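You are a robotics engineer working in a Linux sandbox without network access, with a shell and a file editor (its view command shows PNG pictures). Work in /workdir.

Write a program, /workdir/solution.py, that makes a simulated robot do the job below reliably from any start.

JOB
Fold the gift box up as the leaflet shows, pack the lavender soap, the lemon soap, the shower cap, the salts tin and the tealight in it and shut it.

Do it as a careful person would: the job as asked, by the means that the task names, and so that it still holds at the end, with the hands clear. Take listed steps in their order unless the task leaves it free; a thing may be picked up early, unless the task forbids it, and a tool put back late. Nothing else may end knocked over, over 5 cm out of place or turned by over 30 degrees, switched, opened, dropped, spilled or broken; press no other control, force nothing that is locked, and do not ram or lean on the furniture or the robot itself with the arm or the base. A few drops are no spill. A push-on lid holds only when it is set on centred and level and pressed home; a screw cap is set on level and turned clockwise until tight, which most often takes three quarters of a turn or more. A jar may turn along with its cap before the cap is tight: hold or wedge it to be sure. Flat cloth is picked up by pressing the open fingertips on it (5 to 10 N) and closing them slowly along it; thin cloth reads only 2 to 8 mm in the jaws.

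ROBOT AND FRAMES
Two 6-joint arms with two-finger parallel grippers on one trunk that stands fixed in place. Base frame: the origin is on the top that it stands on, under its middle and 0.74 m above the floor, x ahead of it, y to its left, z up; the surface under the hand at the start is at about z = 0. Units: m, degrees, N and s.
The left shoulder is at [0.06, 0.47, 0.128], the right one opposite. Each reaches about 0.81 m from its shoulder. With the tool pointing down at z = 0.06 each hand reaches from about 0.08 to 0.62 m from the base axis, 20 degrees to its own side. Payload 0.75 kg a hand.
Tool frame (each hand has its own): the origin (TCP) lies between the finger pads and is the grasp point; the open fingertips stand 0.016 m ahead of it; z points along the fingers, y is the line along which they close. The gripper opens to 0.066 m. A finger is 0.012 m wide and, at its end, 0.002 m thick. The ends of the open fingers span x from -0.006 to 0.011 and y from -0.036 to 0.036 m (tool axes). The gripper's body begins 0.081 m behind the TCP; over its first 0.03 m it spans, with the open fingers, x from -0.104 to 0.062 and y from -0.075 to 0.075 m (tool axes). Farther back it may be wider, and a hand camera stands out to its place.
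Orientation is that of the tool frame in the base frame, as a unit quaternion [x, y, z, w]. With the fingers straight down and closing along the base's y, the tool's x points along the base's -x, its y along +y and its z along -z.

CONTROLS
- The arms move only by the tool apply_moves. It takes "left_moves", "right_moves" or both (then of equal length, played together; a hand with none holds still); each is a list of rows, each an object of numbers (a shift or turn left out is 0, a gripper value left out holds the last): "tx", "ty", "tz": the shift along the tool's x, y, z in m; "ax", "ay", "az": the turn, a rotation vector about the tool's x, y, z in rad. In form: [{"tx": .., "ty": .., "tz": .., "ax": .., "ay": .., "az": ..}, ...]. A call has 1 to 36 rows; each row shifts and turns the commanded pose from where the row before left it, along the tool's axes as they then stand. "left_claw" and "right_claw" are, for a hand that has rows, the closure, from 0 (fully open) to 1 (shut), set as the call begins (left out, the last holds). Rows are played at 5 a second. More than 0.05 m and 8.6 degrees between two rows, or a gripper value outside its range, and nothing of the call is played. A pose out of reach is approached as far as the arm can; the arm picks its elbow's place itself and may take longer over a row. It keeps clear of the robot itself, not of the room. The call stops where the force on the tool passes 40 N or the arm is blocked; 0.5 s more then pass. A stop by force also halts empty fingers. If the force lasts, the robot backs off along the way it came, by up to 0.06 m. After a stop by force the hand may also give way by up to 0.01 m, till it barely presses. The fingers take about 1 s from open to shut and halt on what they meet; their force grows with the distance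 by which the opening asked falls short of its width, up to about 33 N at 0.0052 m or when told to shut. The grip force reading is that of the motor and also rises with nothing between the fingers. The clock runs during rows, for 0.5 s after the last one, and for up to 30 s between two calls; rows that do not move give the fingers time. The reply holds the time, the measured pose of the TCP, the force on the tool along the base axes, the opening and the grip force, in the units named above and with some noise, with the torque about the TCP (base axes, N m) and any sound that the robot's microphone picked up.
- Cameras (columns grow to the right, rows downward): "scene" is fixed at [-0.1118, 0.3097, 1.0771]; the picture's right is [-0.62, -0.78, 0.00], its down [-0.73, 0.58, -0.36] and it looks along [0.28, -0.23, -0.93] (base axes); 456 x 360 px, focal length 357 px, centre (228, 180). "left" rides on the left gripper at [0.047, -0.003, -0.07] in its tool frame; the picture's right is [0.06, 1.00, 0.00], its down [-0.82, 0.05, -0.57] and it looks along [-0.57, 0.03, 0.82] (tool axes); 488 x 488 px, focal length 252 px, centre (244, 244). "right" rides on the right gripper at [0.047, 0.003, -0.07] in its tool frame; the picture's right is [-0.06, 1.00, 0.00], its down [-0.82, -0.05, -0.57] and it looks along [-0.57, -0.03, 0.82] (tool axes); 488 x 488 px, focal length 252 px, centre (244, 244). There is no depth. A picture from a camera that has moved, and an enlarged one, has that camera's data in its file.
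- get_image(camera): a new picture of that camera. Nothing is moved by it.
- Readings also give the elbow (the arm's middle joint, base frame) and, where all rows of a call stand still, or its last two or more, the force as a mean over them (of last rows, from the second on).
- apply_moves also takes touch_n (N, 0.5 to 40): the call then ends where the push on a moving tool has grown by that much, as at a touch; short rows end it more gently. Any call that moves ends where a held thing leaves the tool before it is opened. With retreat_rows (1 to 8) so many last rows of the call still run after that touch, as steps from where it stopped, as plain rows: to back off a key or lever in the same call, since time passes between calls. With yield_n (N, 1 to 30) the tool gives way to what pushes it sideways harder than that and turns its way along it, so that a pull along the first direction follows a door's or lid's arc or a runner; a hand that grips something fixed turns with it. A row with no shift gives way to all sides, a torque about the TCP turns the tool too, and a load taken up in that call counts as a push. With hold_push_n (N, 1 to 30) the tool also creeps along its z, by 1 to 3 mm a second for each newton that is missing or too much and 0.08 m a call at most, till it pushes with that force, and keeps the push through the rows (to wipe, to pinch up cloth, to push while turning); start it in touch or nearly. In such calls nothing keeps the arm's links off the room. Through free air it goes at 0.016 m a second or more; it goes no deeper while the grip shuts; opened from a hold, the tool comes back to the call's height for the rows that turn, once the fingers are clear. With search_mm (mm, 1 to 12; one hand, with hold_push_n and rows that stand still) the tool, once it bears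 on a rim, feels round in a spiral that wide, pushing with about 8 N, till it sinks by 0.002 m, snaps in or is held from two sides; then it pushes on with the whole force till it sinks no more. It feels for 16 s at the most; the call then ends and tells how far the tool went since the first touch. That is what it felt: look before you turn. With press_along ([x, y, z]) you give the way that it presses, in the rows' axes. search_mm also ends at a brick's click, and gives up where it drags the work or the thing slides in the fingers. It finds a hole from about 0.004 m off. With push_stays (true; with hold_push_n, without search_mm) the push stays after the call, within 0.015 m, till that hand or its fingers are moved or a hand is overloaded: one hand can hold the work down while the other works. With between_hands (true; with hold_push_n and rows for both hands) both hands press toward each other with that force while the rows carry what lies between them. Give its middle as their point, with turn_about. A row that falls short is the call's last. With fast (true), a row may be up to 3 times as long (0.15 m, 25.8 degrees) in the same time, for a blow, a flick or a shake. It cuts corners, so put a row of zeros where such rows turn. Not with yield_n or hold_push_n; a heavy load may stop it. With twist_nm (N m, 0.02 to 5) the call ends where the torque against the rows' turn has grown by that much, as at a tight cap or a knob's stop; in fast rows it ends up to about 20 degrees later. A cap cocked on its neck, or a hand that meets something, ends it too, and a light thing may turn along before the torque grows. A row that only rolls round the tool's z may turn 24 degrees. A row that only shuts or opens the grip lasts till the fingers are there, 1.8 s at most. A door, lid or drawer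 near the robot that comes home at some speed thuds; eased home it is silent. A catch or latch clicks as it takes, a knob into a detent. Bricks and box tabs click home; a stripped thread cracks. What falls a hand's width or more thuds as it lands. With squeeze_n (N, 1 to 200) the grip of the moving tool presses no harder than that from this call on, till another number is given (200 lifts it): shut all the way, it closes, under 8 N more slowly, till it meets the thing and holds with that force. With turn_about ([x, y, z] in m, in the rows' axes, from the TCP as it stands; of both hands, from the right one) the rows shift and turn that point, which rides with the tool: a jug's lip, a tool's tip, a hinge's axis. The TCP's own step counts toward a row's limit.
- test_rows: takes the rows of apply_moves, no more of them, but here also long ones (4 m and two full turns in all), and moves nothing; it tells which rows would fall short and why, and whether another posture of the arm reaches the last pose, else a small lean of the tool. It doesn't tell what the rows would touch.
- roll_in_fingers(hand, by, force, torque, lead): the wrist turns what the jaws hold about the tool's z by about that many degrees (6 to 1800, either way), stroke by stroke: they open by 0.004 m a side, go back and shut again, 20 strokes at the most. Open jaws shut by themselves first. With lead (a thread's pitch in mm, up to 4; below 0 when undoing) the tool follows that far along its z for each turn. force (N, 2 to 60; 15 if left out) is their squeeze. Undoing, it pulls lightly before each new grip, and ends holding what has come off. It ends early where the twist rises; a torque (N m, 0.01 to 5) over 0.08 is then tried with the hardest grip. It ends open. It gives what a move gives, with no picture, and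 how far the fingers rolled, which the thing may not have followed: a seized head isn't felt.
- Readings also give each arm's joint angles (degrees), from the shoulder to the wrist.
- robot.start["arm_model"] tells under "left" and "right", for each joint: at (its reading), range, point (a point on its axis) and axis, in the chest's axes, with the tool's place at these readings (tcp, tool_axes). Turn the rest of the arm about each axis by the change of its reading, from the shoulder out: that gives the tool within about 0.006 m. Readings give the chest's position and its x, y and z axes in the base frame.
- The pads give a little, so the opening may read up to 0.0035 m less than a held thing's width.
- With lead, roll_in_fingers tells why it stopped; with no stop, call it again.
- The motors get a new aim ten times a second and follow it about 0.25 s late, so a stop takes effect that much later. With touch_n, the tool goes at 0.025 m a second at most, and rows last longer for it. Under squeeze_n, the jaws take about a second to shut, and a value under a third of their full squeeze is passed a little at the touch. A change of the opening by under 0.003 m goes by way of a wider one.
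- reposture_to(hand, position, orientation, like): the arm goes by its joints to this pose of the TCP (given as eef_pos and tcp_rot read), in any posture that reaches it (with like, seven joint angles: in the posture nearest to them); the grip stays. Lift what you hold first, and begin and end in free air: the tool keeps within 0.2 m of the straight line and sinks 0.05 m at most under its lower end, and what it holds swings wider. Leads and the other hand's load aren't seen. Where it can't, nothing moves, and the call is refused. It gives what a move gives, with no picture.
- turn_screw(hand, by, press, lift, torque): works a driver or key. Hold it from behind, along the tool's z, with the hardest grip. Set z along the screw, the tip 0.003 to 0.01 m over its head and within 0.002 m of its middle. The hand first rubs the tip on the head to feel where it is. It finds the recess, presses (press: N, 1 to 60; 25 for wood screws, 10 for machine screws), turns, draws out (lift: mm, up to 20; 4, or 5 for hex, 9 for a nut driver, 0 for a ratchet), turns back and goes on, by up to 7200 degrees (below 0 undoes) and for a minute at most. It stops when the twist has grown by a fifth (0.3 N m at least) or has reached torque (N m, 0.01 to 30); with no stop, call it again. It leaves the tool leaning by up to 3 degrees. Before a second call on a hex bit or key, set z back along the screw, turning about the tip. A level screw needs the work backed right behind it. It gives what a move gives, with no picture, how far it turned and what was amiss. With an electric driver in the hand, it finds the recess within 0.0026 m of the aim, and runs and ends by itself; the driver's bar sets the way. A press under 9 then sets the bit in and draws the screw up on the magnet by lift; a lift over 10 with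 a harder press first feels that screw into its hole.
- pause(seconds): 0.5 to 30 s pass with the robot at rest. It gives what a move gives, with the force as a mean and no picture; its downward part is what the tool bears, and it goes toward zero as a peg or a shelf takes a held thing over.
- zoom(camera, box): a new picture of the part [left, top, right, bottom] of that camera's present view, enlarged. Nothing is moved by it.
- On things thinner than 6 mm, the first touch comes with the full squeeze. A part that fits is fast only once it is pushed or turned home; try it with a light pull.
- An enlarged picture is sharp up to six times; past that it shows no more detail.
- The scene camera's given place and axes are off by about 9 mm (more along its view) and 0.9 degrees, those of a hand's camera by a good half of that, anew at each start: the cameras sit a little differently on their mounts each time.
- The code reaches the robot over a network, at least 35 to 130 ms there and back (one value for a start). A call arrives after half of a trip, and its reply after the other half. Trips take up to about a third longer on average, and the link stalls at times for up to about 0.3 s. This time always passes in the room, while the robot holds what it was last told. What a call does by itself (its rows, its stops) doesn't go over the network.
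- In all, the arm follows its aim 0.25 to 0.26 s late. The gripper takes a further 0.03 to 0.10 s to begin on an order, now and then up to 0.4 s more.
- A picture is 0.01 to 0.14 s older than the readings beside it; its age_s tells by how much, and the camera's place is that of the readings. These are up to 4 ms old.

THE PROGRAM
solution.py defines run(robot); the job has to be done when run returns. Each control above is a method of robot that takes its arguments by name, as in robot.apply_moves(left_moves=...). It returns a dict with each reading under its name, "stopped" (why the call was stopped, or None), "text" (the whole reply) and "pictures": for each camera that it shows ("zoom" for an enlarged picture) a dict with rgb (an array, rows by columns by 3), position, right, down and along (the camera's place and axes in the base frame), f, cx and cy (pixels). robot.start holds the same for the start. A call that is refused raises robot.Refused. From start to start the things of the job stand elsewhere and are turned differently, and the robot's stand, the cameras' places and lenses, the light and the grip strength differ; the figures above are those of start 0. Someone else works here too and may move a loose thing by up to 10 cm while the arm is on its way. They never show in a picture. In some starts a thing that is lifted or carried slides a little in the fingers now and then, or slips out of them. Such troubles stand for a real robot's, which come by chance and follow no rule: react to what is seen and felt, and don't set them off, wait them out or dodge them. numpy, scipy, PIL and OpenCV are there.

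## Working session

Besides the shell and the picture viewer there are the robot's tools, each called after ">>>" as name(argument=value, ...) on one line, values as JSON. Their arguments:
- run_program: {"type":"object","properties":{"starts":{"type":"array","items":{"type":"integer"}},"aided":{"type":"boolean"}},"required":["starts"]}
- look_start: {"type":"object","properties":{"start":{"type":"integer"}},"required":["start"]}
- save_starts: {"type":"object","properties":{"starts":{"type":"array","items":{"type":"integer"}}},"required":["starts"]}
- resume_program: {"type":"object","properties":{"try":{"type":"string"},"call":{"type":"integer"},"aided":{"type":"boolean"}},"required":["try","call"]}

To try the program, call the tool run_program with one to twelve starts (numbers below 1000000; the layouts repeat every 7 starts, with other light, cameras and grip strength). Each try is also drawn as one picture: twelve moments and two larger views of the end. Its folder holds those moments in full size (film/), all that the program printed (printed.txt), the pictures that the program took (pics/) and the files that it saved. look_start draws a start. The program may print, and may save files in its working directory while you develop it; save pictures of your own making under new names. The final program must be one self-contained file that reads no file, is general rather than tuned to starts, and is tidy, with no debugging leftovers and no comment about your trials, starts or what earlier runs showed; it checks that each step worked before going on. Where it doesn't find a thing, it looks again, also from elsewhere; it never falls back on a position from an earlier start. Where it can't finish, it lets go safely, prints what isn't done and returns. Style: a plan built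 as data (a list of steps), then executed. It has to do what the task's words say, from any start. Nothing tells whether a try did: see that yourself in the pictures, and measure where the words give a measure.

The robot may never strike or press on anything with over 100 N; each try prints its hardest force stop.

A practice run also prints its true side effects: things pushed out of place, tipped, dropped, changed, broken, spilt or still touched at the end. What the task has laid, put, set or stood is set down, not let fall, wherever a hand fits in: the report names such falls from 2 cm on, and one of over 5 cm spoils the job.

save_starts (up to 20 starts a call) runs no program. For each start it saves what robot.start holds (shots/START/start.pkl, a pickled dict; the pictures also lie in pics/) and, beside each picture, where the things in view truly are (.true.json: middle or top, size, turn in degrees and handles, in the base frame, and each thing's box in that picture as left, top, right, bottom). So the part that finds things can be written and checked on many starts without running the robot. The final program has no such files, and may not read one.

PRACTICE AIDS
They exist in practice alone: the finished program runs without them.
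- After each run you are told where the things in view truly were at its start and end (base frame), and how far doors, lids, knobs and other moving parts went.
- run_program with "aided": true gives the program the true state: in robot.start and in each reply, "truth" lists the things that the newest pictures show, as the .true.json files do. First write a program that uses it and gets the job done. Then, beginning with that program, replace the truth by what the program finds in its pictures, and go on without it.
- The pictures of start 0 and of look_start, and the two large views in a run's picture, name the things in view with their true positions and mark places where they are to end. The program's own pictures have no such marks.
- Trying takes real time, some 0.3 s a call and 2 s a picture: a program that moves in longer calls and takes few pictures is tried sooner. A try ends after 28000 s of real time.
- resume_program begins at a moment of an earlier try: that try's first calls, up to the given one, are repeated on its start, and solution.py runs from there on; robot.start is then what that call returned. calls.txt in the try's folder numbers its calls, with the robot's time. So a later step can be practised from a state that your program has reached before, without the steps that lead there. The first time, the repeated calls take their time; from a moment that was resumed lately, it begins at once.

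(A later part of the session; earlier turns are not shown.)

```bash
cd /workdir; cat src/motion.py src/stage.py
```

```text
# ---------------------------------------------------------------- moving both arms
REST = vec(0, -25, 105, 0, 95, 0)
NONE = np.zeros(3)


class Motion:
    """The robot's arms, among the things that are believed to be on the table."""

    def __init__(self, robot):
        self.robot, self.reply, self.clicks = robot, robot.start, 0
        self.arms = {hand: Arm(hand, robot.start) for hand in SIGN}
        self.box, self.angles, self.items, self.ground = np.eye(4), dict.fromkeys(NAMES, 0.0), {}, None
        self.chance = np.random.default_rng(0)

    def take(self, reply):
        self.reply = reply
        self.clicks += reply["text"].count("click")
        for arm in self.arms.values():
            arm.read(reply)

    def play(self, paths, push=None, claw=None, carrying=False, **limits):
        """Lead hands along their paths together; push gives forces (N) and claw the jaws' openings (m)."""
        paths = {hand: self.arms[hand].eased(list(path)) for hand, path in paths.items()}
        length = max(len(path) for path in paths.values())
        groups = {hand: self.arms[hand].rows(path + [path[-1]] * (length - len(path)), (push or {}).get(hand, NONE))
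                  for hand, path in paths.items()}
        rows = {hand: [] for hand in paths}
        for step in zip(*groups.values()):
            for hand, group in zip(groups, step):
                rows[hand] += group + [{}] * (max(map(len, step)) - len(group))
        claws = {hand + "_claw": float(np.clip(1 - width / OPEN, 0, 1)) for hand, width in (claw or {}).items()}
        for k in range(0, max(map(len, rows.values())), 36):
            moves = {hand + "_moves": rows[hand][k:k + 36] for hand in rows}
            self.take(self.robot.apply_moves(**moves, **claws, **limits))
            if "out of reach" in self.reply["text"]:
                for hand in paths:
                    self.arms[hand].halt()
                raise Trouble("a pose was out of reach")
            if self.reply["stopped"]:
                pushing = {hand: (arm.aim, arm.push) for hand, arm in self.arms.items() if arm.push.any()}
                for arm in self.arms.values():
                    arm.halt()
                if "left the tool" not in self.reply["stopped"] or carrying:
                    raise Trouble(self.reply["stopped"])
                ends = {hand: [T] for hand, (T, _) in pushing.items()} | {hand: paths[hand][-1:] for hand in paths}
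                return self.play(ends, {hand: force for hand, (_, force) in pushing.items()}, claw, True)

    def go(self, hand, goal, step=0.03, push=NONE, **limits):
        self.play({hand: blend(self.arms[hand].aim, goal, step)}, {hand: push}, **limits)

    def jaws(self, hand, width, rows=3, **limits):
        self.play({hand: [self.arms[hand].aim] * rows}, None, {hand: width}, **limits)

    def wait(self, seconds):
        self.take(self.robot.pause(seconds=seconds))

    def press(self, goals):
        """Set fingertips down on something firm, and take in how hard they come to press."""
        self.play({hand: blend(self.arms[hand].aim, T, 0.012) for hand, T in goals.items()}, dict.fromkeys(goals, -3 * Z))
        self.play({hand: [T] for hand, T in goals.items()}, dict.fromkeys(goals, -12 * Z))
        for hand in goals:
            self.arms[hand].firmness *= np.clip(15 / max(self.arms[hand].force[2], 1), 0.7, 1.25)

    def let_up(self):
        """Lift the hands that press on the card."""
        paths = {hand: blend(arm.aim, raised(arm.aim, 0.035), 0.018) for hand, arm in self.arms.items() if arm.push.any()}
        if paths:
            self.play(paths)

    def back_off(self):
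        """After a stop: lift the hands that are down among the things."""
        for hand, arm in self.arms.items():
            if arm.pose[2, 3] < 0.13:
                self.go(hand, raised(arm.aim, 0.07), 0.015)

    def placed(self):
        return [item for item in self.items.values() if item.pose is not None]

    def item_balls(self, without=None):
        return np.concatenate([np.zeros((0, 4))] + [item.balls for item in self.placed() if item is not without])

    def holds(self, item):
        """Whether an item lies within the walls."""
        x, y, z = apply(np.linalg.inv(self.box), item.pose[:3, 3])
        return self.angles["front"] > 80 and abs(x) < HX - 0.012 and abs(y) < HY - 0.015 and z < 0.03

    def contents(self):
        """Points on top of the packed items, in the box frame."""
        tops = [item.balls[:, :3] + 0.008 * Z for item in self.placed() if self.holds(item)]
        return apply(np.linalg.inv(self.box), np.concatenate([np.zeros((0, 3))] + tops))

    def route(self, hand, goal, width, load):
        """A path through free air, or None: straight up, across by the joints, and straight down."""
        arm, other = self.arms[hand], self.arms[OTHER[hand]].balls
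        items, card = self.item_balls(load), apply(self.box, card_points(self.angles))
        carried = np.zeros((0, 4)) if load is None else vec((0.014, 0, 0.004, 0.026), (-0.014, 0, 0.004, 0.026))

        def room(q, skip=0):
            a = balls(hand, q, width)
            b = np.concatenate([with_radii(apply(fk(hand, q), carried[:, :3]), carried[:, 3]), a], 1)
            b = b[:, skip and skip + len(carried):]
            return np.min([own_gap(hand, q, a), gap(a, other) - 0.015, self.ground.gap(b) - 0.004, gap(b, items) - 0.005,
                           point_gap(b, card) - 0.008, (b[..., 2] - b[..., 3]).min(1) - 0.005], 0)

        def ladder(T):
            """Joint angles on the way straight up from a pose, as far as that way is clear."""
            q = ik(hand, np.array([raised(T, h) for h in np.arange(0, 0.3, 0.02)]))
            clear = room(q, FINGERS)
            return q[:np.argmax(np.r_[clear, -1] < min(clear[0], 0) - 0.004)]

        def across(a, b):
            n = max(len(blend(fk(hand, a), fk(hand, b), 0.042, 7.2)), int(np.abs(b - a).max() / 7.2) + 1)
            return a + (b - a) * np.arange(1, n + 1)[:, None] / n

        if gap(balls(hand, ik(hand, goal), width), other) < 0.008:
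            return None
        up, down = ladder(arm.aim), ladder(goal)
        least = min(0, room(up[:1], FINGERS)[0], room(down[:1], FINGERS)[0]) - 0.003
        ends = list(itertools.product(np.flatnonzero(room(up) > least), np.flatnonzero(room(down) > least)))
        ends.sort(key=lambda e: e[0] + e[1] + 0.5 * abs(e[0] - e[1]))
        tries = [(end, 0) for end in ends[:40:2] + ends[40::9]]
        tries += [(ends[self.chance.integers(len(ends))], 6 + k / 12) for k in range(300 if ends else 0)]
        for (i, j), spread in tries:
            via = (up[i] + down[j]) / 2 + spread * self.chance.normal(size=6) * (1, 1, 1, 0.5, 1, 1)
            via[1] -= spread / 2
            middle = np.r_[across(up[i], via), across(via, down[j])] if spread else across(up[i], down[j])
            stops = np.r_[up[i:i + 1], middle]
            if room(np.r_[middle, (stops[1:] + stops[:-1]) / 2]).min() > least:
                return list(fk(hand, np.r_[up[i:0:-2][::-1], middle, down[:j][::2][::-1]][:-1])) + [goal]
        return None

    def travel(self, hand, goal, claw=None, load=None):
        """Go to a pose through free air; the other arm makes way if it has to."""
        arm, other = self.arms[hand], OTHER[hand]
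        width = max(arm.width, claw or 0)
        path = self.route(hand, goal, width, load)
        if path is None and np.abs(self.arms[other].goal - REST).max() > 8:
            away = self.route(other, fk(other, REST), self.arms[other].width, None)
            if away:
                self.play({other: away})
                path = self.route(hand, goal, width, load)
        if path is None:
            raise Trouble("no free way for the %s hand" % hand)
        self.play({hand: path}, None, None if claw is None else {hand: claw}, load is not None)
        arm.learn()

    def bring(self, goals):
        """Bring hands to their poses, each with its opening; the one whose place is free goes first."""
        self.let_up()
        order = sorted(goals, key=lambda h: gap(balls(h, ik(h, goals[h][0]), OPEN), self.arms[OTHER[h]].balls) < 0.02)
        for hand in order * 2:
            if not close_to(self.arms[hand].aim, goals[hand][0], 0.003, 1):
                self.travel(hand, *goals[hand])

    def rest(self):
        self.bring({hand: (fk(hand, REST), None) for hand in SIGN})


# ---------------------------------------------------------------- moving the items
def grasp_options():
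    """Ways to hold an item across its short side, in the item's frame."""
    return Part([Option([aim(vec(0, 0, 0.005 + 0.0055 * sin(abs(lean))), leaning(X, lean), roll * Y)], abs(lean) / 25)
                 for lean in (0, 20, -20) for roll in (1, -1)], [OPEN], 0.075)


GRASPS, UPRIGHT = grasp_options(), slice(2)


def grasp_costs(cell, hand, item, places, width):
    """For each place of an item and each grasp: what it costs this hand among the other things."""
    costs = GRASPS.costs(hand, places, cell.ground, 0.003)
    good = np.isfinite(costs)
    a = hand_balls((places[:, None] @ GRASPS.keys[:, 1])[good], width)
    card = apply(cell.box, card_points(cell.angles))
    room = np.minimum(gap(a, cell.item_balls(item)), point_gap(a, card[card[:, 2] > 0.008]))
    costs[good] += np.where(room > -0.012, 150 * np.maximum(0.006 - room, 0), np.inf)
    return costs


def handiness(cell, hand, item, places):
    """For each place of an item, what it costs this hand to take it from there with upright fingers."""
    stances = places[:, None] @ item.turns
    return grasp_costs(cell, hand, item, stances.reshape(-1, 4, 4), OPEN)[:, UPRIGHT].reshape(len(places), -1).min(1)


def takers(cell, item):
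    return [hand for hand in SIGN if np.isfinite(handiness(cell, hand, item, item.pose[None])[0])]


def elbow_room(cell, item, spots):
    """For each spot, how much room an item has there."""
    a = with_radii(spots[:, None] * (1, 1, 0) + 0.01 * Z, np.linalg.norm(item.rim, axis=1).max())
    return np.min([lookup(cell.ground.table, spots) - 0.04, cell.ground.gap(a) - 0.01, gap(a, cell.item_balls(item)),
                   point_gap(a, apply(cell.box, card_points(cell.angles)))]
                  + [post_gap(a, xy, plate, 1) for xy, plate, _ in STANDS], 0)


def pull(cell, item):
    """With shut fingertips on its top, draw an item that cannot be grasped where it lies to a handier place."""
    tips = pressing([item.size[2] * Z])
    shifts = np.array([length * turn(2, heading) @ X for length in (0.035, 0.06, 0.09) for heading in range(0, 360, 15)])
    rooms = np.array([elbow_room(cell, item, item.pose[:3, 3] + share * shifts) for share in (0, 0.33, 0.66, 1)])
    shifts = shifts[rooms.min(0) > np.minimum(rooms[0], 0) - 0.004]
    places = pose(np.r_[[NONE], shifts]) @ item.pose
    card = apply(cell.box, card_points(cell.angles))
    a = hand_balls(places[:, None] @ tips.keys[:, 1], 0)
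    clear = np.minimum(gap(a, cell.item_balls(item)), point_gap(a, card)) > 0
    gain = np.min([handiness(cell, hand, item, places) for hand in SIGN], 0)
    costs = np.array([np.where(clear, tips.costs(hand, places, cell.ground, 0.004), np.inf) for hand in SIGN])
    total = costs[:, :1] + costs + gain[:, None] + 30 * np.linalg.norm(places[:, :3, 3] - item.pose[:3, 3], axis=1)[:, None]
    if not np.isfinite(total.min()):
        raise Trouble("no way to get at the " + item.name)
    h, p, t = np.unravel_index(total.argmin(), total.shape)
    hand, before, tip = list(SIGN)[h], item.pose, tips.keys[t, 1]
    hover, shift = raised(before @ tip, 0.05), places[p, :3, 3] - before[:3, 3]
    cell.travel(hand, hover, 0)
    cell.spot(hand, item)
    if close_to(before, item.pose, 0.015, 360) and close_to(hover, cell.arms[hand].aim, 0.02, 5):
        touch = pose(item.pose[:3, 3], before[:3, :3]) @ tip
        cell.go(hand, touch, 0.012, -4 * Z)
        cell.go(hand, pose(shift) @ touch, 0.006, 2 * unit(shift) - 5 * Z)
        item.pose = pose(shift) @ item.pose
        cell.go(hand, raised(cell.arms[hand].aim, 0.06), 0.02)
        cell.spot(hand, item)


def choose_grasp(cell, item, places, extra):
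    """The best hand, the item's pose as it is grasped, the grasp, and the place to take it to."""
    starts = item.pose @ item.turns
    best, choice = np.inf, None
    for hand in SIGN:
        picks = grasp_costs(cell, hand, item, starts, OPEN)
        if np.isfinite(picks).any():
            rolls = [ik(hand, T[:, None] @ GRASPS.keys[:, 1])[..., 5] for T in (starts, places)]
            total = (picks[:, None] + grasp_costs(cell, hand, item, places, item.size[1] + 0.01) + extra[:, None]
                     + np.abs(rolls[0][:, None] - rolls[1]) / 600 + np.abs(rolls[0] - cell.arms[hand].q[5])[:, None] / 600)
            s, p, g = np.unravel_index(total.argmin(), total.shape)
            if total[s, p, g] < best:
                best, choice = total[s, p, g], (hand, starts[s], GRASPS.keys[g, 1], places[p])
    if choice is None:
        raise Trouble("no way to take the " + item.name)
    return choice


def grips(cell, hand, item):
    return abs(cell.arms[hand].width - item.size[1]) < 0.007


def set_down(cell, hand, item, place, grasp):
    goal = place @ grasp
    cell.go(hand, raised(goal, 0.015), 0.02, carrying=True)
    cell.go(hand, goal, 0.005, -1.5 * Z, carrying=True)
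    cell.jaws(hand, item.size[1] + 0.01)
    item.pose = place
    cell.go(hand, raised(goal, 0.065), 0.02)


def carry(cell, item, places, extra, boxed=False):
    """Take an item to the best of some places and set it down there; if that fails, put it back or find it again."""
    cell.let_up()
    for _ in range(6):
        if not takers(cell, item):
            pull(cell, item)
            continue
        hand, start, grasp, place = choose_grasp(cell, item, places, extra)
        hover, box = raised(start @ grasp, 0.06), cell.box
        cell.travel(hand, hover, OPEN)
        cell.spot(hand, item)
        start = pose(item.pose[:3, 3], (start if item.round else item.pose)[:3, :3])
        if close_to(hover, raised(start @ grasp, 0.06), 0.02, 20) and close_to(hover, cell.arms[hand].aim, 0.02, 5):
            break
    else:
        raise Trouble("the %s does not stay put" % item.name)
    cell.go(hand, raised(start @ grasp, 0.03))
    cell.go(hand, start @ grasp, 0.01)
    cell.jaws(hand, 0, 6, squeeze_n=16)
    try:
        if not grips(cell, hand, item):
            raise Trouble("the %s is not in the fingers" % item.name)
        cell.travel(hand, raised(place @ grasp, 0.065), load=item)
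        if not grips(cell, hand, item):
            raise Trouble("the %s has slipped out" % item.name)
        grasp = cell.grasp_seen(hand, item, grasp)
        if boxed and not close_to(box, cell.box, 0.025, 8):
            raise Moved("the box has moved")
        set_down(cell, hand, item, cell.box @ np.linalg.inv(box) @ place if boxed else place, grasp)
    except Trouble:
        cell.jaws(hand, 0)
        if grips(cell, hand, item):
            cell.travel(hand, raised(start @ grasp, 0.065), load=item)
            set_down(cell, hand, item, start, grasp)
        else:
            item.pose = pose(cell.arms[hand].pose[:3, 3] * (1, 1, 0))
            cell.jaws(hand, OPEN)
            cell.back_off()
            cell.search(item)
        raise
    cell.spot(hand, item)


def park(cell, item, busy, box):
    """Set an item aside, off the busy balls and well off the line along which the box gets slid."""
    spots = np.c_[GRID[::4, ::4].reshape(-1, 2), np.zeros(GRID[::4, ::4, 0].size)]
    spots = spots[np.minimum(elbow_room(cell, item, spots), gap(with_radii(spots[:, None], 0.04), busy)) > 0.025]
    x, y, _ = apply(np.linalg.inv(box), spots).T
    extra = (20 * np.maximum(0.28 - np.hypot(x, y - np.clip(y, -0.2, 0.5)), 0)
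             + 3 * np.linalg.norm(spots - item.pose[:3, 3], axis=1) + 6 * np.maximum(0.05 - spots[:, 0], 0))
    best = np.argsort(extra)[:150]
    places = pose(spots[best, None], turn(2, np.arange(0, 180, 45))).reshape(-1, 4, 4)
    carry(cell, item, places, np.repeat(extra[best], 4))


def clear_way(cell, busy, box):
    """Set aside the items that are in the way of these balls; tell whether there were any."""
    found = [item for item in cell.items.values() if not cell.holds(item) and gap(item.balls, busy) < 0.012]
    for item in sorted(found, key=lambda item: -np.linalg.norm(item.pose[:3, 3] - box[:3, 3])):
        park(cell, item, busy, box)
    return bool(found)


class Packing:
    """The job of putting an item in its place in the box, with a hand that can take it from where it lies."""

    def __init__(self, cell, load):
        self.item, self.card = cell.items[load.name], thinned(card_points(cell.angles))
        self.hands = takers(cell, self.item) or [min(SIGN, key=lambda hand: np.linalg.norm(SHOULDER[hand] - self.item.pose[:3, 3]))]

    def solve(self, boxes, ground, slack=0.0):
        costs = [GRASPS.costs(hand, boxes @ pose(self.item.slot), ground, slack)[:, UPRIGHT].min(1) for hand in self.hands]
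        return ground.card_cost(boxes, self.card, slack) + np.min(costs, 0), [None] * len(boxes)

    def prepare(self, cell, choice):
        return cell


def pack(cell, load):
    item = cell.items[load.name]
    carry(cell, item, cell.box @ pose(item.slot, turn(2, vec(0, 180))), np.zeros(2), True)


# ---------------------------------------------------------------- moving the box
def remoteness(a, b):
    return np.linalg.norm(a[..., :3, 3] - b[..., :3, 3], axis=-1) + np.abs((yaw_of(a) - yaw_of(b) + 180) % 360 - 180) / 300


def stations(cell):
    """Poses that the box can be slid to, the nearest first."""
    heading = 180 * round(yaw_of(cell.box) / 180)
    x, y, yaw = np.mgrid[0.08:0.42:0.012, -0.3:0.301:0.025, -45:46:7.5].reshape(3, -1)
    boxes = flat(x, y, yaw + heading)
    boxes = boxes[np.isfinite(cell.ground.card_cost(boxes, thinned(card_points(cell.angles))))]
    return boxes[np.argsort(remoteness(boxes, cell.box))]


def slideway(cell, goal, vias):
    """The box's poses on a clear way to a goal, straight or by way of one other pose; None if there is none."""
    card = thinned(card_points(cell.angles))
    slack = next((s for s in (0.003, 0.01, 0.03) if np.isfinite(cell.ground.card_cost(cell.box[None], card, s)[0])), 0.08)
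    detours = remoteness(vias, cell.box) + remoteness(vias, goal)
    for via in [None, *vias[np.argsort(detours)[:900:3]]]:
        way = blend(cell.box, goal, 0.012, 2.5) if via is None else \
            blend(cell.box, via, 0.012, 2.5) + blend(via, goal, 0.012, 2.5)
        if np.isfinite(cell.ground.card_cost(np.array(way), card, slack)).all():
            return np.array(way)
    return None


@functools.lru_cache(None)
def drag_options(on_lid):
    if on_lid:
        return pressing([(x, y, CARD) for y in (0.23, 0.19, 0.27) for x in (0, 0.055, -0.055)])
    return pressing([(x, y, CARD) for y in (0, -0.035, 0.045, 0.122) for x in (0, 0.055, -0.055)])


def choose_drag(cell, way):
    """Fingertips that lead the box as far along the way as can be: one can shift it, it takes two to turn it."""
    card = card_points(cell.angles | ({"back": 0, "lid": 0} if cell.angles["back"] < 40 else {}))
    card = np.r_[card[card[:, 2] > 0.008], cell.contents()]
    parts = [drag_options(False), drag_options(True)]
    parts = [part.only(point_gap(part.balls, card).min(1) > 0.004) for part in parts]
    boxes = np.r_[cell.box[None], way]
    costs = {(hand, k): np.maximum.accumulate(part.costs(hand, boxes, cell.ground, 0.002))
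             for hand in SIGN for k, part in enumerate(parts)}
    teams = [[(hand, 0), (OTHER[hand], 1)] for hand in SIGN]
    if abs((yaw_of(way[-1]) - yaw_of(cell.box) + 180) % 360 - 180) < 2:
        teams += [[(hand, 0)] for hand in SIGN]
    for end in range(len(way), 0, -1):
        for team in sorted(teams, key=lambda team: sum(costs[member][end].min() + 1 for member in team)):
            picks = [(hand, parts[k], costs[hand, k][end].argmin()) for hand, k in team]
            if all(np.isfinite(costs[member][end].min()) for member in team) and (len(team) == 1 or all(
                    gap(*[part.arm(hand, box, k) for hand, part, k in picks]) > 0.012 for box in boxes[:end + 1:3])):
                return way[:end], {hand: part.keys[k, 1] for hand, part, k in picks}
    raise Trouble("no way to slide the box")


def slide(cell, way):
    """Slide the box along the way, or as far as it goes without setting the fingertips anew."""
    way, tips = choose_drag(cell, way)
    start, card = cell.box, thinned(card_points(cell.angles))
    boxes = np.r_[start[None], way]
    busy = [with_radii(apply(boxes, card), 0.008)] + [hand_balls(boxes @ T, 0) for T in tips.values()]
    clear_way(cell, np.concatenate([a.reshape(-1, 4) for a in busy]), way[-1])
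    slope = np.tan(np.radians(cell.angles["back"]))
    cell.bring({hand: (cell.box @ raised(T, 0.035 + slope * max(T[1, 3] - HY, 0)), 0) for hand, T in tips.items()})
    cell.confirm(next(iter(tips)), start)
    cell.press({hand: cell.box @ T for hand, T in tips.items()})
    before = cell.box
    shifts = {hand: (way[-1] @ T - before @ T)[:3, 3] for hand, T in tips.items()}
    longest = max(map(np.linalg.norm, shifts.values())) + 1e-4
    pushes = {}
    for hand, shift in shifts.items():
        outward = unit(cell.arms[hand].pose[:3, 3] - SHOULDER[hand]) @ shift
        down = max(np.linalg.norm(shift) - 0.25 * outward, 0.4 * longest)
        pushes[hand] = (12 if len(cell.contents()) else 9) * (0.6 * shift - down * Z) / longest
    steps = [T for a, b in zip([before, *way], way) for T in blend(a, b, 0.007, 1.3)]
    cell.slid(way[-1])
    try:
        cell.play({hand: [box @ T for box in [before, before] + steps] for hand, T in tips.items()}, pushes)
        cell.let_up()
    except Trouble:
        cell.back_off()
    cell.look(next(iter(tips)), True)


def best_station(cell, jobs):
    """A way to a pose of the box that suits the first job that can be done at all, and if possible the others."""
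    boxes = stations(cell)
    effort = 8 * remoteness(boxes, cell.box)
    for job in jobs.values():
        costs = np.full(len(boxes), np.inf)
        for k in range(0, len(boxes), 150):
            if np.sort(costs)[7] < effort[k] + 0.3:
                break
            costs[k:k + 150] = job.solve(boxes[k:k + 150], cell.ground)[0] + effort[k:k + 150]
        best = np.argsort(costs)[:min(40, np.isfinite(costs).sum())]
        if len(best):
            later = sum(0.5 * np.minimum(other.solve(boxes[best], cell.ground)[0], 3)
                        for other in jobs.values() if other is not job)
            for k in best[np.argsort(costs[best] + later)][:10]:
                way = slideway(cell, boxes[k], boxes)
                if way is not None:
                    return way
    raise Trouble("no place for the box from which to go on")


def stage(cell, jobs):
    """Choose one of the jobs, and see to it that the box lies right for it and that no item is in the way."""
    for slides in range(7):
        solved = {part: job.solve(cell.box[None], cell.ground, 0.004 if slides else 0.001) for part, job in jobs.items()}
        part = min(solved, key=lambda part: solved[part][0][0])
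        (cost,), (choice,) = solved[part]
        if cost < 3 + 2 * slides:
            return part, jobs[part].prepare(cell, choice)
        slide(cell, best_station(cell, jobs))
    raise Trouble("the box does not come to lie right")
```

```bash
cd /workdir; cat src/ops.py src/plan.py src/dev.py
```

```text
# ---------------------------------------------------------------- folding
class Team:
    """One hand works on the card while the other pins it; poses and forces are given in the box frame."""

    def __init__(self, cell, hand, work, hold):
        self.cell, self.hand, self.holder, self.work, self.hold = cell, hand, OTHER[hand], work, hold

    def engage(self, width):
        cell, box = self.cell, self.cell.box
        cell.bring({self.hand: (box @ raised(self.work.keys[0], 0.035), width),
                    self.holder: (box @ raised(self.hold.keys[0], 0.035), 0)})
        cell.confirm(self.hand, box)
        cell.press({self.holder: cell.box @ self.hold.keys[0]})

    def lead(self, path, push=NONE, brace=None, claw=None, **limits):
        cell, R = self.cell, self.cell.box[:3, :3]
        paths, pushes = {self.hand: [cell.box @ T for T in path]}, {self.hand: R @ push}
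        if brace is not None:
            paths[self.holder], pushes[self.holder] = [cell.arms[self.holder].aim], R @ brace - (14 + 1.5 * np.linalg.norm(brace)) * Z
        cell.play(paths, pushes, None if claw is None else {self.hand: claw}, **limits)

    def place(self):
        return np.linalg.inv(self.cell.box) @ self.cell.arms[self.hand].pose

    @contextlib.contextmanager
    def pinching(self, force):
        self.cell.jaws(self.hand, 0, squeeze_n=force)
        try:
            yield
        finally:
            self.cell.jaws(self.hand, NARROW)

    def look(self, **expected):
        self.cell.expect(**expected)
        self.cell.look(self.hand)


def meet_edge(team, lever, force):
    """Set the outer fingertip on the table, and let it glide up to a flap's cut edge."""
    team.lead([lever.rim(0, 0.007, height) for height in (0.014, 0.008, 0.004, 0.0015, 0)], -3 * Z)
    away = (team.place()[:3, 3] - lever.rim(0)[:3, 3]) @ lever.out
    team.lead([lever.rim(0, share * away) for share in (1, 1, 0.75, 0.5, 0.25, 0)], -7 * lever.out - 4 * Z, 4 * lever.out)
    team.lead([lever.rim(0)], -force * lever.out - 2 * Z)


def nudge(team, lever, force):
    """Lift a flat flap a little by friction on its cut edge; its crease then keeps it just off the table."""
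    arm = team.cell.arms[team.hand]
    meet_edge(team, lever, force)
    low = arm.pose[2, 3]
    for height in (0.003, 0.004, 0.005, 0.0065):
        team.lead([lever.rim(0, 0, height)], -force * lever.out)
        if arm.pose[2, 3] - low > 0.002:
            break
    team.lead([lever.rim(0, 0, height)], -0.4 * force * lever.out)
    team.lead([lever.rim(0, more, height) for more in (0.004, 0.011)])


def scuff(team, lever, hinges, top=40):
    """Open a flat flap so far that it stays open by enough for a fingertip to fit under it."""
    cell = team.cell
    for force in (7, 8, 6, 9, 7):
        nudge(team, lever, force)
        meet_edge(team, lever, 10)
        team.lead([lever.rim(a, tilt=12) for a in top * vec(0.12, 0.3, 0.5, 0.75, 1, 1, 1, 1, 1)], -9 * lever.out)
        team.look(**{name: (top / len(hinges), 20) for name in hinges})
        lifted = sum(cell.angles[name] for name in hinges) > 22
        team.lead([lever.rim(top, 0.012, tilt=12), lever.rim(25, 0.014)], brace=NONE)
        if lifted:
            return
    raise Trouble("the flap does not come up")


def bite(team, lever):
    """Get the outer fingertip under a flap that stands a little open."""
    team.lead([lever.rim(0, more, height) for more, height in ((0.011, 0.008), (0.007, 0.002), (0.002, 0.001), (-0.004, 0.001))],
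              -3 * lever.out, NONE, OPEN)


def fold_flap(team, fold):
    """Fold a flap over far enough that it springs back to where it is wanted."""
    cell, lever, name, top = team.cell, team.work.lever, fold.name, fold.top
    if cell.angles[name] < 45:
        if cell.angles[name] < 6:
            scuff(team, lever, [name])
        bite(team, lever)
        team.lead([lever.face(a, OPEN) for a in (13, 26, 39, 52, 65)], -3 * lever.out)
    else:
        team.lead([lever.face(a, OPEN) for a in (30, 42, 54, 65)], -2 * lever.out, NONE)
    team.lead([lever.face(65, width) for width in np.linspace(OPEN, NARROW, 4)[1:]], -2 * lever.out, claw=NARROW)
    team.lead([lever.face(a) for a in np.linspace(65, top, 9)[1:]], -2 * lever.out)
    cell.wait(fold.dwell)
    back = min(fold.rest[0] - 3, 80)
    team.lead([lever.face(a) for a in np.linspace(top, back, 6)[1:]] + [raised(lever.face(back - 10), 0.035)])
    team.look(**{name: (np.mean(fold.rest), 15)})


def tuck_ear(team, fold):
    """Take an ear by its upper edge and turn it in far enough that it springs back to square."""
    cell, roll, name = team.cell, team.work.roll, fold.name
    start = max(cell.angles[name], -15)
    top = fold.top if start < 90 else 70

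    def swing(a, b):
        return [ear_pose(name, angle, roll) for angle in np.linspace(a, b, int(abs(b - a) / 8) + 2)[1:]]
    grip = ear_pose(name, start, roll, cell.angles["side" + name[-1]])
    team.lead(blend(team.place(), raised(grip, 0.035)) + [raised(grip, height) for height in (0.024, 0.012, 0)])
    with team.pinching(200):
        team.lead(swing(start, top))
        cell.wait(fold.dwell)
        team.lead(swing(top, 88))
    team.lead([raised(ear_pose(name, 88, roll), height) for height in (0.02, 0.04)])
    team.look(**{name: (85, 12)})


def crease_back(team, fold):
    """Lift the lid by a wing, so that it is the back wall's crease that bends, and let it down again."""
    cell, side, roll = team.cell, team.work.side, team.work.roll
    team.lead([raised(wing_pose(side, 0, roll), height) for height in (0.035, 0.024, 0.012, 0)])
    with team.pinching(20):
        team.lead([wing_pose(side, a, roll) for a in np.linspace(3, fold.top, 10)], brace=NONE)
        cell.wait(fold.dwell)
        team.lead([wing_pose(side, a, roll) for a in np.linspace(fold.top, 25, 6)[1:]])
    team.lead([pose(vec(0, -0.2, 1) * height) @ wing_pose(side, 25, roll) for height in (0.02, 0.04, 0.06)])
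    team.look(back=(18, 10), lid=(1, 4))


def stand_front(team):
    """Stand the front wall up, with the fingerpad for a ramp, and break the first crease of the wall top."""
    cell, edge, wall = team.cell, team.work.lever, team.work.wall
    scuff(team, edge, ["inner", "top"], 36)
    team.lead(wall.through(OPEN, (124, 10, 15), (120, 3, 25), (113, 1.5, 25), (106, 1.5, 25)), -1.5 * wall.out)
    team.lead(wall.through(OPEN, (103, 15, 25), (97, 28, 25), (88, 42, 25), (74, 55, 25)), -2 * wall.out)
    team.lead(wall.through(OPEN, (55, 64, 24), (36, 72, 21), (18, 77, 18), (1, 78, 15)), -wall.out)
    team.lead(wall.through(OPEN, (-7, 77, 15), (-14, 74, 15), (-20, 68, 15), (-23, 60, 15), (-24, 53, 15)), -3 * wall.out - 3 * Z, 3 * wall.out)
    cell.wait(4)
    team.lead(wall.through(OPEN, (-20, 68, 15), (0, 80, 15), (30, 85, 15), (60, 105, 15), (95, 108, 20)), brace=NONE)
    team.look(front=(50, 15), top=(48, 6), inner=(8, 6))


def roll_front(team):
    """With one finger outside the front wall, lead the inner wall over with the other, and pinch its tabs home."""
    cell, wall = team.cell, team.work.wall
    team.lead(wall.through(0.045, (95, 108, 20), (110, 80, 26), (105, 52, 26)), claw=0.045)
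    team.lead(wall.through(0.045, (88, 52, 26), (70, 52, 26), (55, 49, 26), (40, 46, 26)), brace=NONE)
    team.lead(wall.through(0.045, (30, 43, 26), (20, 41, 26), (10, 41, 26), (2, 41, 26)))
    team.lead(wall.through(0.04, (2, 41, 20), (2, 41, 12), (2, 41, 5)), claw=0.04)
    team.lead(wall.through(0.035, (2, 34, 0)), claw=0.035)
    team.lead(wall.through(0.03, (2, 26, 0), (2, 18, 0), (2, 8, 0)), claw=0.03)
    team.lead(wall.through(0.018, (2, 8, 0)), claw=0.018)
    clicks = cell.clicks
    team.lead(wall.through(0, *[(-2, 8, 0)] * 4), claw=0, squeeze_n=200)
    for _ in range(6):
        if cell.clicks >= clicks + 2:
            break
        team.lead(wall.through(0, *[(-2, 8, tilt) for tilt in (4, 8, 4, 0, -4, -8, -4, 0) * 2]))
    team.lead(wall.through(0, *[(-2, 9, 0)] * 3), claw=NARROW)
    team.lead(wall.through(0, (-2, 30, 0), (-2, 55, 0), (-2, 80, 0)))
    if cell.clicks > clicks:
        team.look(front=(89, 5), top=(81, 3), inner=(99, 3))
    else:
        team.look(front=(70, 18), top=(55, 6), inner=(85, 25))


def fold_front(team, fold):
    if team.cell.angles["front"] < 25:
        stand_front(team)
    roll_front(team)


def shut_lid(team, fold):
    """Swing back wall and lid over; the helping hand holds the box down at first, and then guides the flap in."""
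    cell, way, press = team.cell, team.work, team.hold.keys[0]
    start = cell.angles["back"] + cell.angles["lid"]

    def swing(a, b):
        return [lid_pose(way, angle) for angle in np.linspace(a, b, int((b - a) / 7) + 2)[1:]]

    def guide(*path):
        cell.play({team.holder: [cell.box @ T for T in path]})
    approach = (0.048, 0.02), (0.044, 0), (0.04, -0.018), (0.02, -0.018), (0.004, -0.016), (0, -0.008), (0, 0)
    team.lead([lid_pose(way, start, *offset) for offset in approach], brace=NONE)
    team.lead(swing(start, 105))
    guide(pose((0, -0.025, 0.055)) @ press, guide_wait(press))
    for a, b in ((105, 135), (135, 155)):
        team.lead(swing(a, b))
        cell.arms[team.hand].learn()
        cell.belief.blur(BOX, (0.006, 0.006, 2))
        cell.expect(back=(88, 4), lid=(b - 90, 9))
        cell.look(team.holder)
    team.lead([lid_pose(way, 155)])
    guide(*[guide_pose(press, 155, flap) for flap in (45, 60, 72, 84, 94, 104)])
    cell.play({team.hand: [cell.box @ lid_pose(way, a) for a in (158, 161, 164, 167)],
               team.holder: [cell.box @ guide_pose(press, a, 104) for a in (158, 161, 164, 167)]})
    team.lead([lid_pose(way, 170)])
    guide(pose((0, -0.02, 0.008)) @ guide_pose(press, 167, 104), guide_wait(press))
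    team.lead([lid_pose(way, a) for a in (174, 178, fold.top)], -5 * Z)
    cell.wait(fold.dwell)
    team.lead([raised(lid_pose(way, fold.top), height) for height in (0.005, 0.02, 0.05, 0.08)])
    cell.expect(back=(88, 5), lid=(85, 15), flap=(87, 3))
    cell.look(team.holder)


# ---------------------------------------------------------------- the plan
class Fold(collections.namedtuple("Fold", "name top dwell rest")):
    """A crease, how far it is bent and for how many seconds, and between which angles it has to come to rest."""

    def done(self, cell):
        return self.rest[0] < cell.angles[self.name] < self.rest[1]

    def check(self, cell, upset):
        if upset:
            cell.belief.blur(FOLDS[HINGES.index(self.name)], 45)
        cell.measure(self.name)


class Load(collections.namedtuple("Load", "name")):
    """An item that has to lie in the box."""

    def done(self, cell):
        return cell.items[self.name].pose is not None and cell.holds(cell.items[self.name])

    def check(self, cell, upset):
        pass


def both(name, *settings):
    return [Fold(name + side, *settings) for side in "+-"]


Step = collections.namedtuple("Step", "title job action parts")
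PLAN = [
    Step("fold both sides up", flap_job, fold_flap, both("side", 158, 11, (81, 100))),
    Step("turn the four ears in", ear_job, tuck_ear, both("front ear", 152, 3, (70, 98)) + both("back ear", 165, 6, (70, 102))),
    Step("stand the front wall up and roll it over", front_job, fold_front, [Fold("front", 90, 0, (82, 100))]),
    Step("fold the lid's wings and flap up", flap_job, fold_flap, both("wing", 160, 7, (86, 110)) + [Fold("flap", 98, 4, (50, 85))]),
    Step("pack the five items", Packing, pack, [Load(row[0]) for row in ITEMS]),
    Step("raise the back wall", back_job, crease_back, [Fold("back", 60, 3, (10, 100))]),
    Step("shut the lid", lid_job, shut_lid, [Fold("lid", 182, 8, (86, 105))]),
]
RETRIES = 6


def perform(cell, step):
    """Do the parts of a step in the handiest order, till each is seen to be done."""
    for _ in range(len(step.parts) + RETRIES):
        part = None
        try:
            cell.review()
            part, hands = stage(cell, {part: step.job(cell, part) for part in step.parts if not part.done(cell)})
            step.action(hands, part)
            part.check(cell, False)
        except Trouble as trouble:
            print("%s: %s" % (step.title, trouble))
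            cell.back_off()
            if part:
                part.check(cell, True)
        if all(part.done(cell) for part in step.parts):
            return
    raise Trouble("it did not work in %d more tries" % RETRIES)


def run(robot):
    cell, steps = Cell(robot), list(PLAN)
    try:
        cell.survey()
        while steps:
            perform(cell, steps[0])
            steps.pop(0)
        print("The box is folded, packed and shut.")
    except (Trouble, robot.Refused) as trouble:
        print("Stopped (%s). Not done: %s." % (trouble, "; ".join(step.title for step in steps)))
    with contextlib.suppress(Trouble, robot.Refused):
        cell.back_off()
        cell.rest()


import pickle, time, json, os, traceback
np.set_printoptions(precision=4,suppress=True,linewidth=160)
def say(*a):
    with open('log.txt','a') as f: f.write(' '.join(map(str,a))+'\n')
print=lambda *a,_p=print:(_p(*a),say('!!!',*a))
def r1(v,k=1000,d=1): return ' '.join('%g'%x for x in np.round(np.asarray(v)*k,d)+0)
class Counter:
    def __init__(s,robot,n=0): s.r=robot; s.n=n; s.start=robot.start; s.Refused=robot.Refused; s.truth={}; s.pics=0; s.fresh={}
    def __getattr__(s,k):
        def f(**kw):
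            out=getattr(s.r,k)(**kw); s.n+=1
            if k=='get_image':
                s.fresh={x['name']:x for x in out.get('truth') or []}; s.truth.update(s.fresh)
                pickle.dump((kw['camera'],out['pictures'][kw['camera']],s.fresh),open('pic%d.pkl'%s.n,'wb'))
            return out
        return f
def hinge_truth(T):
    seen={}
    for k,x in T.items():
        if k.startswith('gift box ') and 'now' in x:
            k=k[9:].replace('lid ','').replace('wall top','top').replace(' wall','')
            seen[k[6:]+'+' if k.startswith('right') else k[5:]+'-' if k.startswith('left') else k]=x['now']
    return seen
Base=Cell
def load(robot,run,n):
    c=Cell(robot); d=pickle.load(open('/workdir/runs/%s/st%d.pkl'%(run,n),'rb')); c.__dict__.update(d); c.robot.n=n
    c.ground,c.free=pickle.load(open('/workdir/runs/%s/ground.pkl'%run,'rb')); c.ground=Ground(*c.ground); c.keep()
    c.belief=Belief.__new__(Belief); c.belief.__dict__.update(d['belief'])
    for k in ('arms','items'):
        cls=Arm if k=='arms' else Item
        for name,v in d[k].items(): o=cls.__new__(cls); o.__dict__.update(v); getattr(c,k)[name]=o
    return c
_G=Ground.__init__
def _g(s,table,height): _G(s,table,height); s.maps=(table,height)
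Ground.__init__=_g
class Cell(Base):
    def __init__(s,robot): Base.__init__(s,Counter(robot)); s.t0=time.time()
    def keep(s): pickle.dump((s.ground.maps,s.free),open('ground.pkl','wb'))
    def save(s,tag=''):
        d=dict(arms={h:a.__dict__ for h,a in s.arms.items()},items={h:a.__dict__ for h,a in s.items.items()},belief=s.belief.__dict__,box=s.box,angles=s.angles,clicks=s.clicks)
        pickle.dump(d,open('st%d.pkl'%s.robot.n,'wb'))
    def survey(s):
        Base.survey(s); s.keep(); s.save(); say('SURVEY',s.robot.n,'cpu%.0f'%time.process_time(),s.boxerr(),*[s.itemerr(i) for i in s.items.values()])
    def boxerr(s):
        t=s.robot.fresh.get('gift box'); out='box %s %.0f'%(r1(s.box[:2,3],d=0),yaw_of(s.box))
        if t: out+=' e(%s %.1f)'%(r1(s.box[:2,3]-t['centre'][:2],d=0),(yaw_of(s.box)-t['yaw']+180)%360-180)+(' TILT %s'%t['tilt'] if t.get('tilt',0)>1.5 else '')
        return out
    def itemerr(s,i):
        t=s.robot.truth.get(i.name)
        if i.pose is None or not t: return i.name[:3]+('?' if i.pose is None else '')
        return '%s(%s %.0f)'%(i.name[:3],r1(i.pose[:3,3]+i.size[2]/2*Z-t['centre'],d=0),0 if i.round else (yaw_of(i.pose)-t['yaw']+90)%180-90)
    def play(s,paths,push=None,*a,**k):
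        q0={h:s.arms[h].q for h in paths}
        try: Base.play(s,paths,push,*a,**k)
        finally:
            for h in paths:
                A=s.arms[h]; T=A.pose; B=s.box[:3,:3].T
                say(' ',s.robot.n,h[0],'t%.0f'%s.reply['t'],'at',r1(apply(np.linalg.inv(s.box),apply(T,TIP*Z)),d=0),'err',r1(B@(T-paths[h][-1])[:3,3]),'F',r1(B@A.force,1,0),'w%.1f'%(A.width*1000),s.reply['stopped'] or '','CLICK'*s.reply['text'].count('click'),'THUD'*s.reply['text'].count('thud'),'REACH'*('out of reach' in s.reply['text']))
                if not A.push.any() and not s.reply['stopped']:
                    with open('track.txt','a') as f: f.write(json.dumps([h,s.robot.n,A.q.tolist(),A.goal.tolist(),ik(h,A.command).tolist(),A.bias.tolist(),q0[h].tolist(),ik(h,paths[h][max(-2,-len(paths[h]))]).tolist(),A.offset.tolist(),len(paths[h]),float(T[2,3])])+'\n')
            s.save()
    def wait(s,t): Base.wait(s,t); s.save()
    def look(s,cam,seek=False):
        old=dict(s.angles); t=time.process_time(); n=s.robot.n; s.save(); v=Base.look(s,cam,seek); T=hinge_truth(s.robot.fresh)
        say(' *',s.robot.n,cam,'x%d'%(s.robot.n-n),'%.2f'%LAST[0],s.boxerr(),*['%s=%.0f~%.0f(%s)'%(k,a,s.doubt(k),T.get(k,'')) for k,a in s.angles.items() if abs(a-old.get(k,0))>3 or abs(a-T.get(k,a))>5],'%.0fs'%(time.process_time()-t))
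        s.save(); return v
    def sees(s,item,view,spread):
        ok=Base.sees(s,item,view,spread); say(' * sees',ok,'%.2f'%LAST[1],s.itemerr(item)); return ok
    def search(s,item):
        say('SEARCH',item.name,s.itemerr(item)); Base.search(s,item); say('  found %.2f'%LAST[1],s.itemerr(item))
    def slid(s,box): say('SLIDE to',r1(box[:2,3],d=0),round(yaw_of(box))); Base.slid(s,box)
LAST=[0,0]
def _wrap(owner,name,after):
    f=owner[name] if isinstance(owner,dict) else getattr(owner,name)
    def g(*a,**k):
        out=f(*a,**k); after(out,*a); return out
    owner.__setitem__(name,g) if isinstance(owner,dict) else setattr(owner,name,g)
_wrap(Belief,'after',lambda o,*a:LAST.__setitem__(0,o[2]))
_wrap(globals(),'fit_item',lambda o,*a:LAST.__setitem__(1,o[1]))
_wrap(globals(),'seek_item',lambda o,*a:LAST.__setitem__(1,o[1]))
_wrap(globals(),'stage',lambda o,c,j:say('PART',o[0].name,c.robot.n,'t%.0f'%c.reply['t'],'real%.0f'%(time.time()-c.t0),getattr(o[1],'hand',''),c.boxerr()))
_wrap(globals(),'choose_grasp',lambda o,c,i,*a:say('GRASP',i.name,o[0],'to',r1(o[3][:2,3],d=0)))
_pull=pull
def pull(c,i): say('PULL',i.name,r1(i.pose[:2,3],d=0)); _pull(c,i); say('  pulled',r1(i.pose[:2,3],d=0))
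_wrap(Fold,'check',lambda o,f,c,u:say('RESULT',f.name,'%.1f~%.1f'%(c.angles[f.name],c.doubt(f.name)),hinge_truth(c.robot.truth).get(f.name),'OK' if f.done(c) else 'NOT DONE'))
_perform=perform
def perform(c,step): say('STEP',step.title,c.robot.n); c.save(); _perform(c,step)
_run=run
def run(robot):
    try: _run(robot)
    except Exception as e: say(traceback.format_exc()); print('CRASH',repr(e))
def resume(robot,run,n,first,last=99):
    c=load(robot,run,n)
    try:
        for step in PLAN[first:last]: perform(c,step)
    except Exception as e: say(traceback.format_exc()); print('CRASH',repr(e))
```

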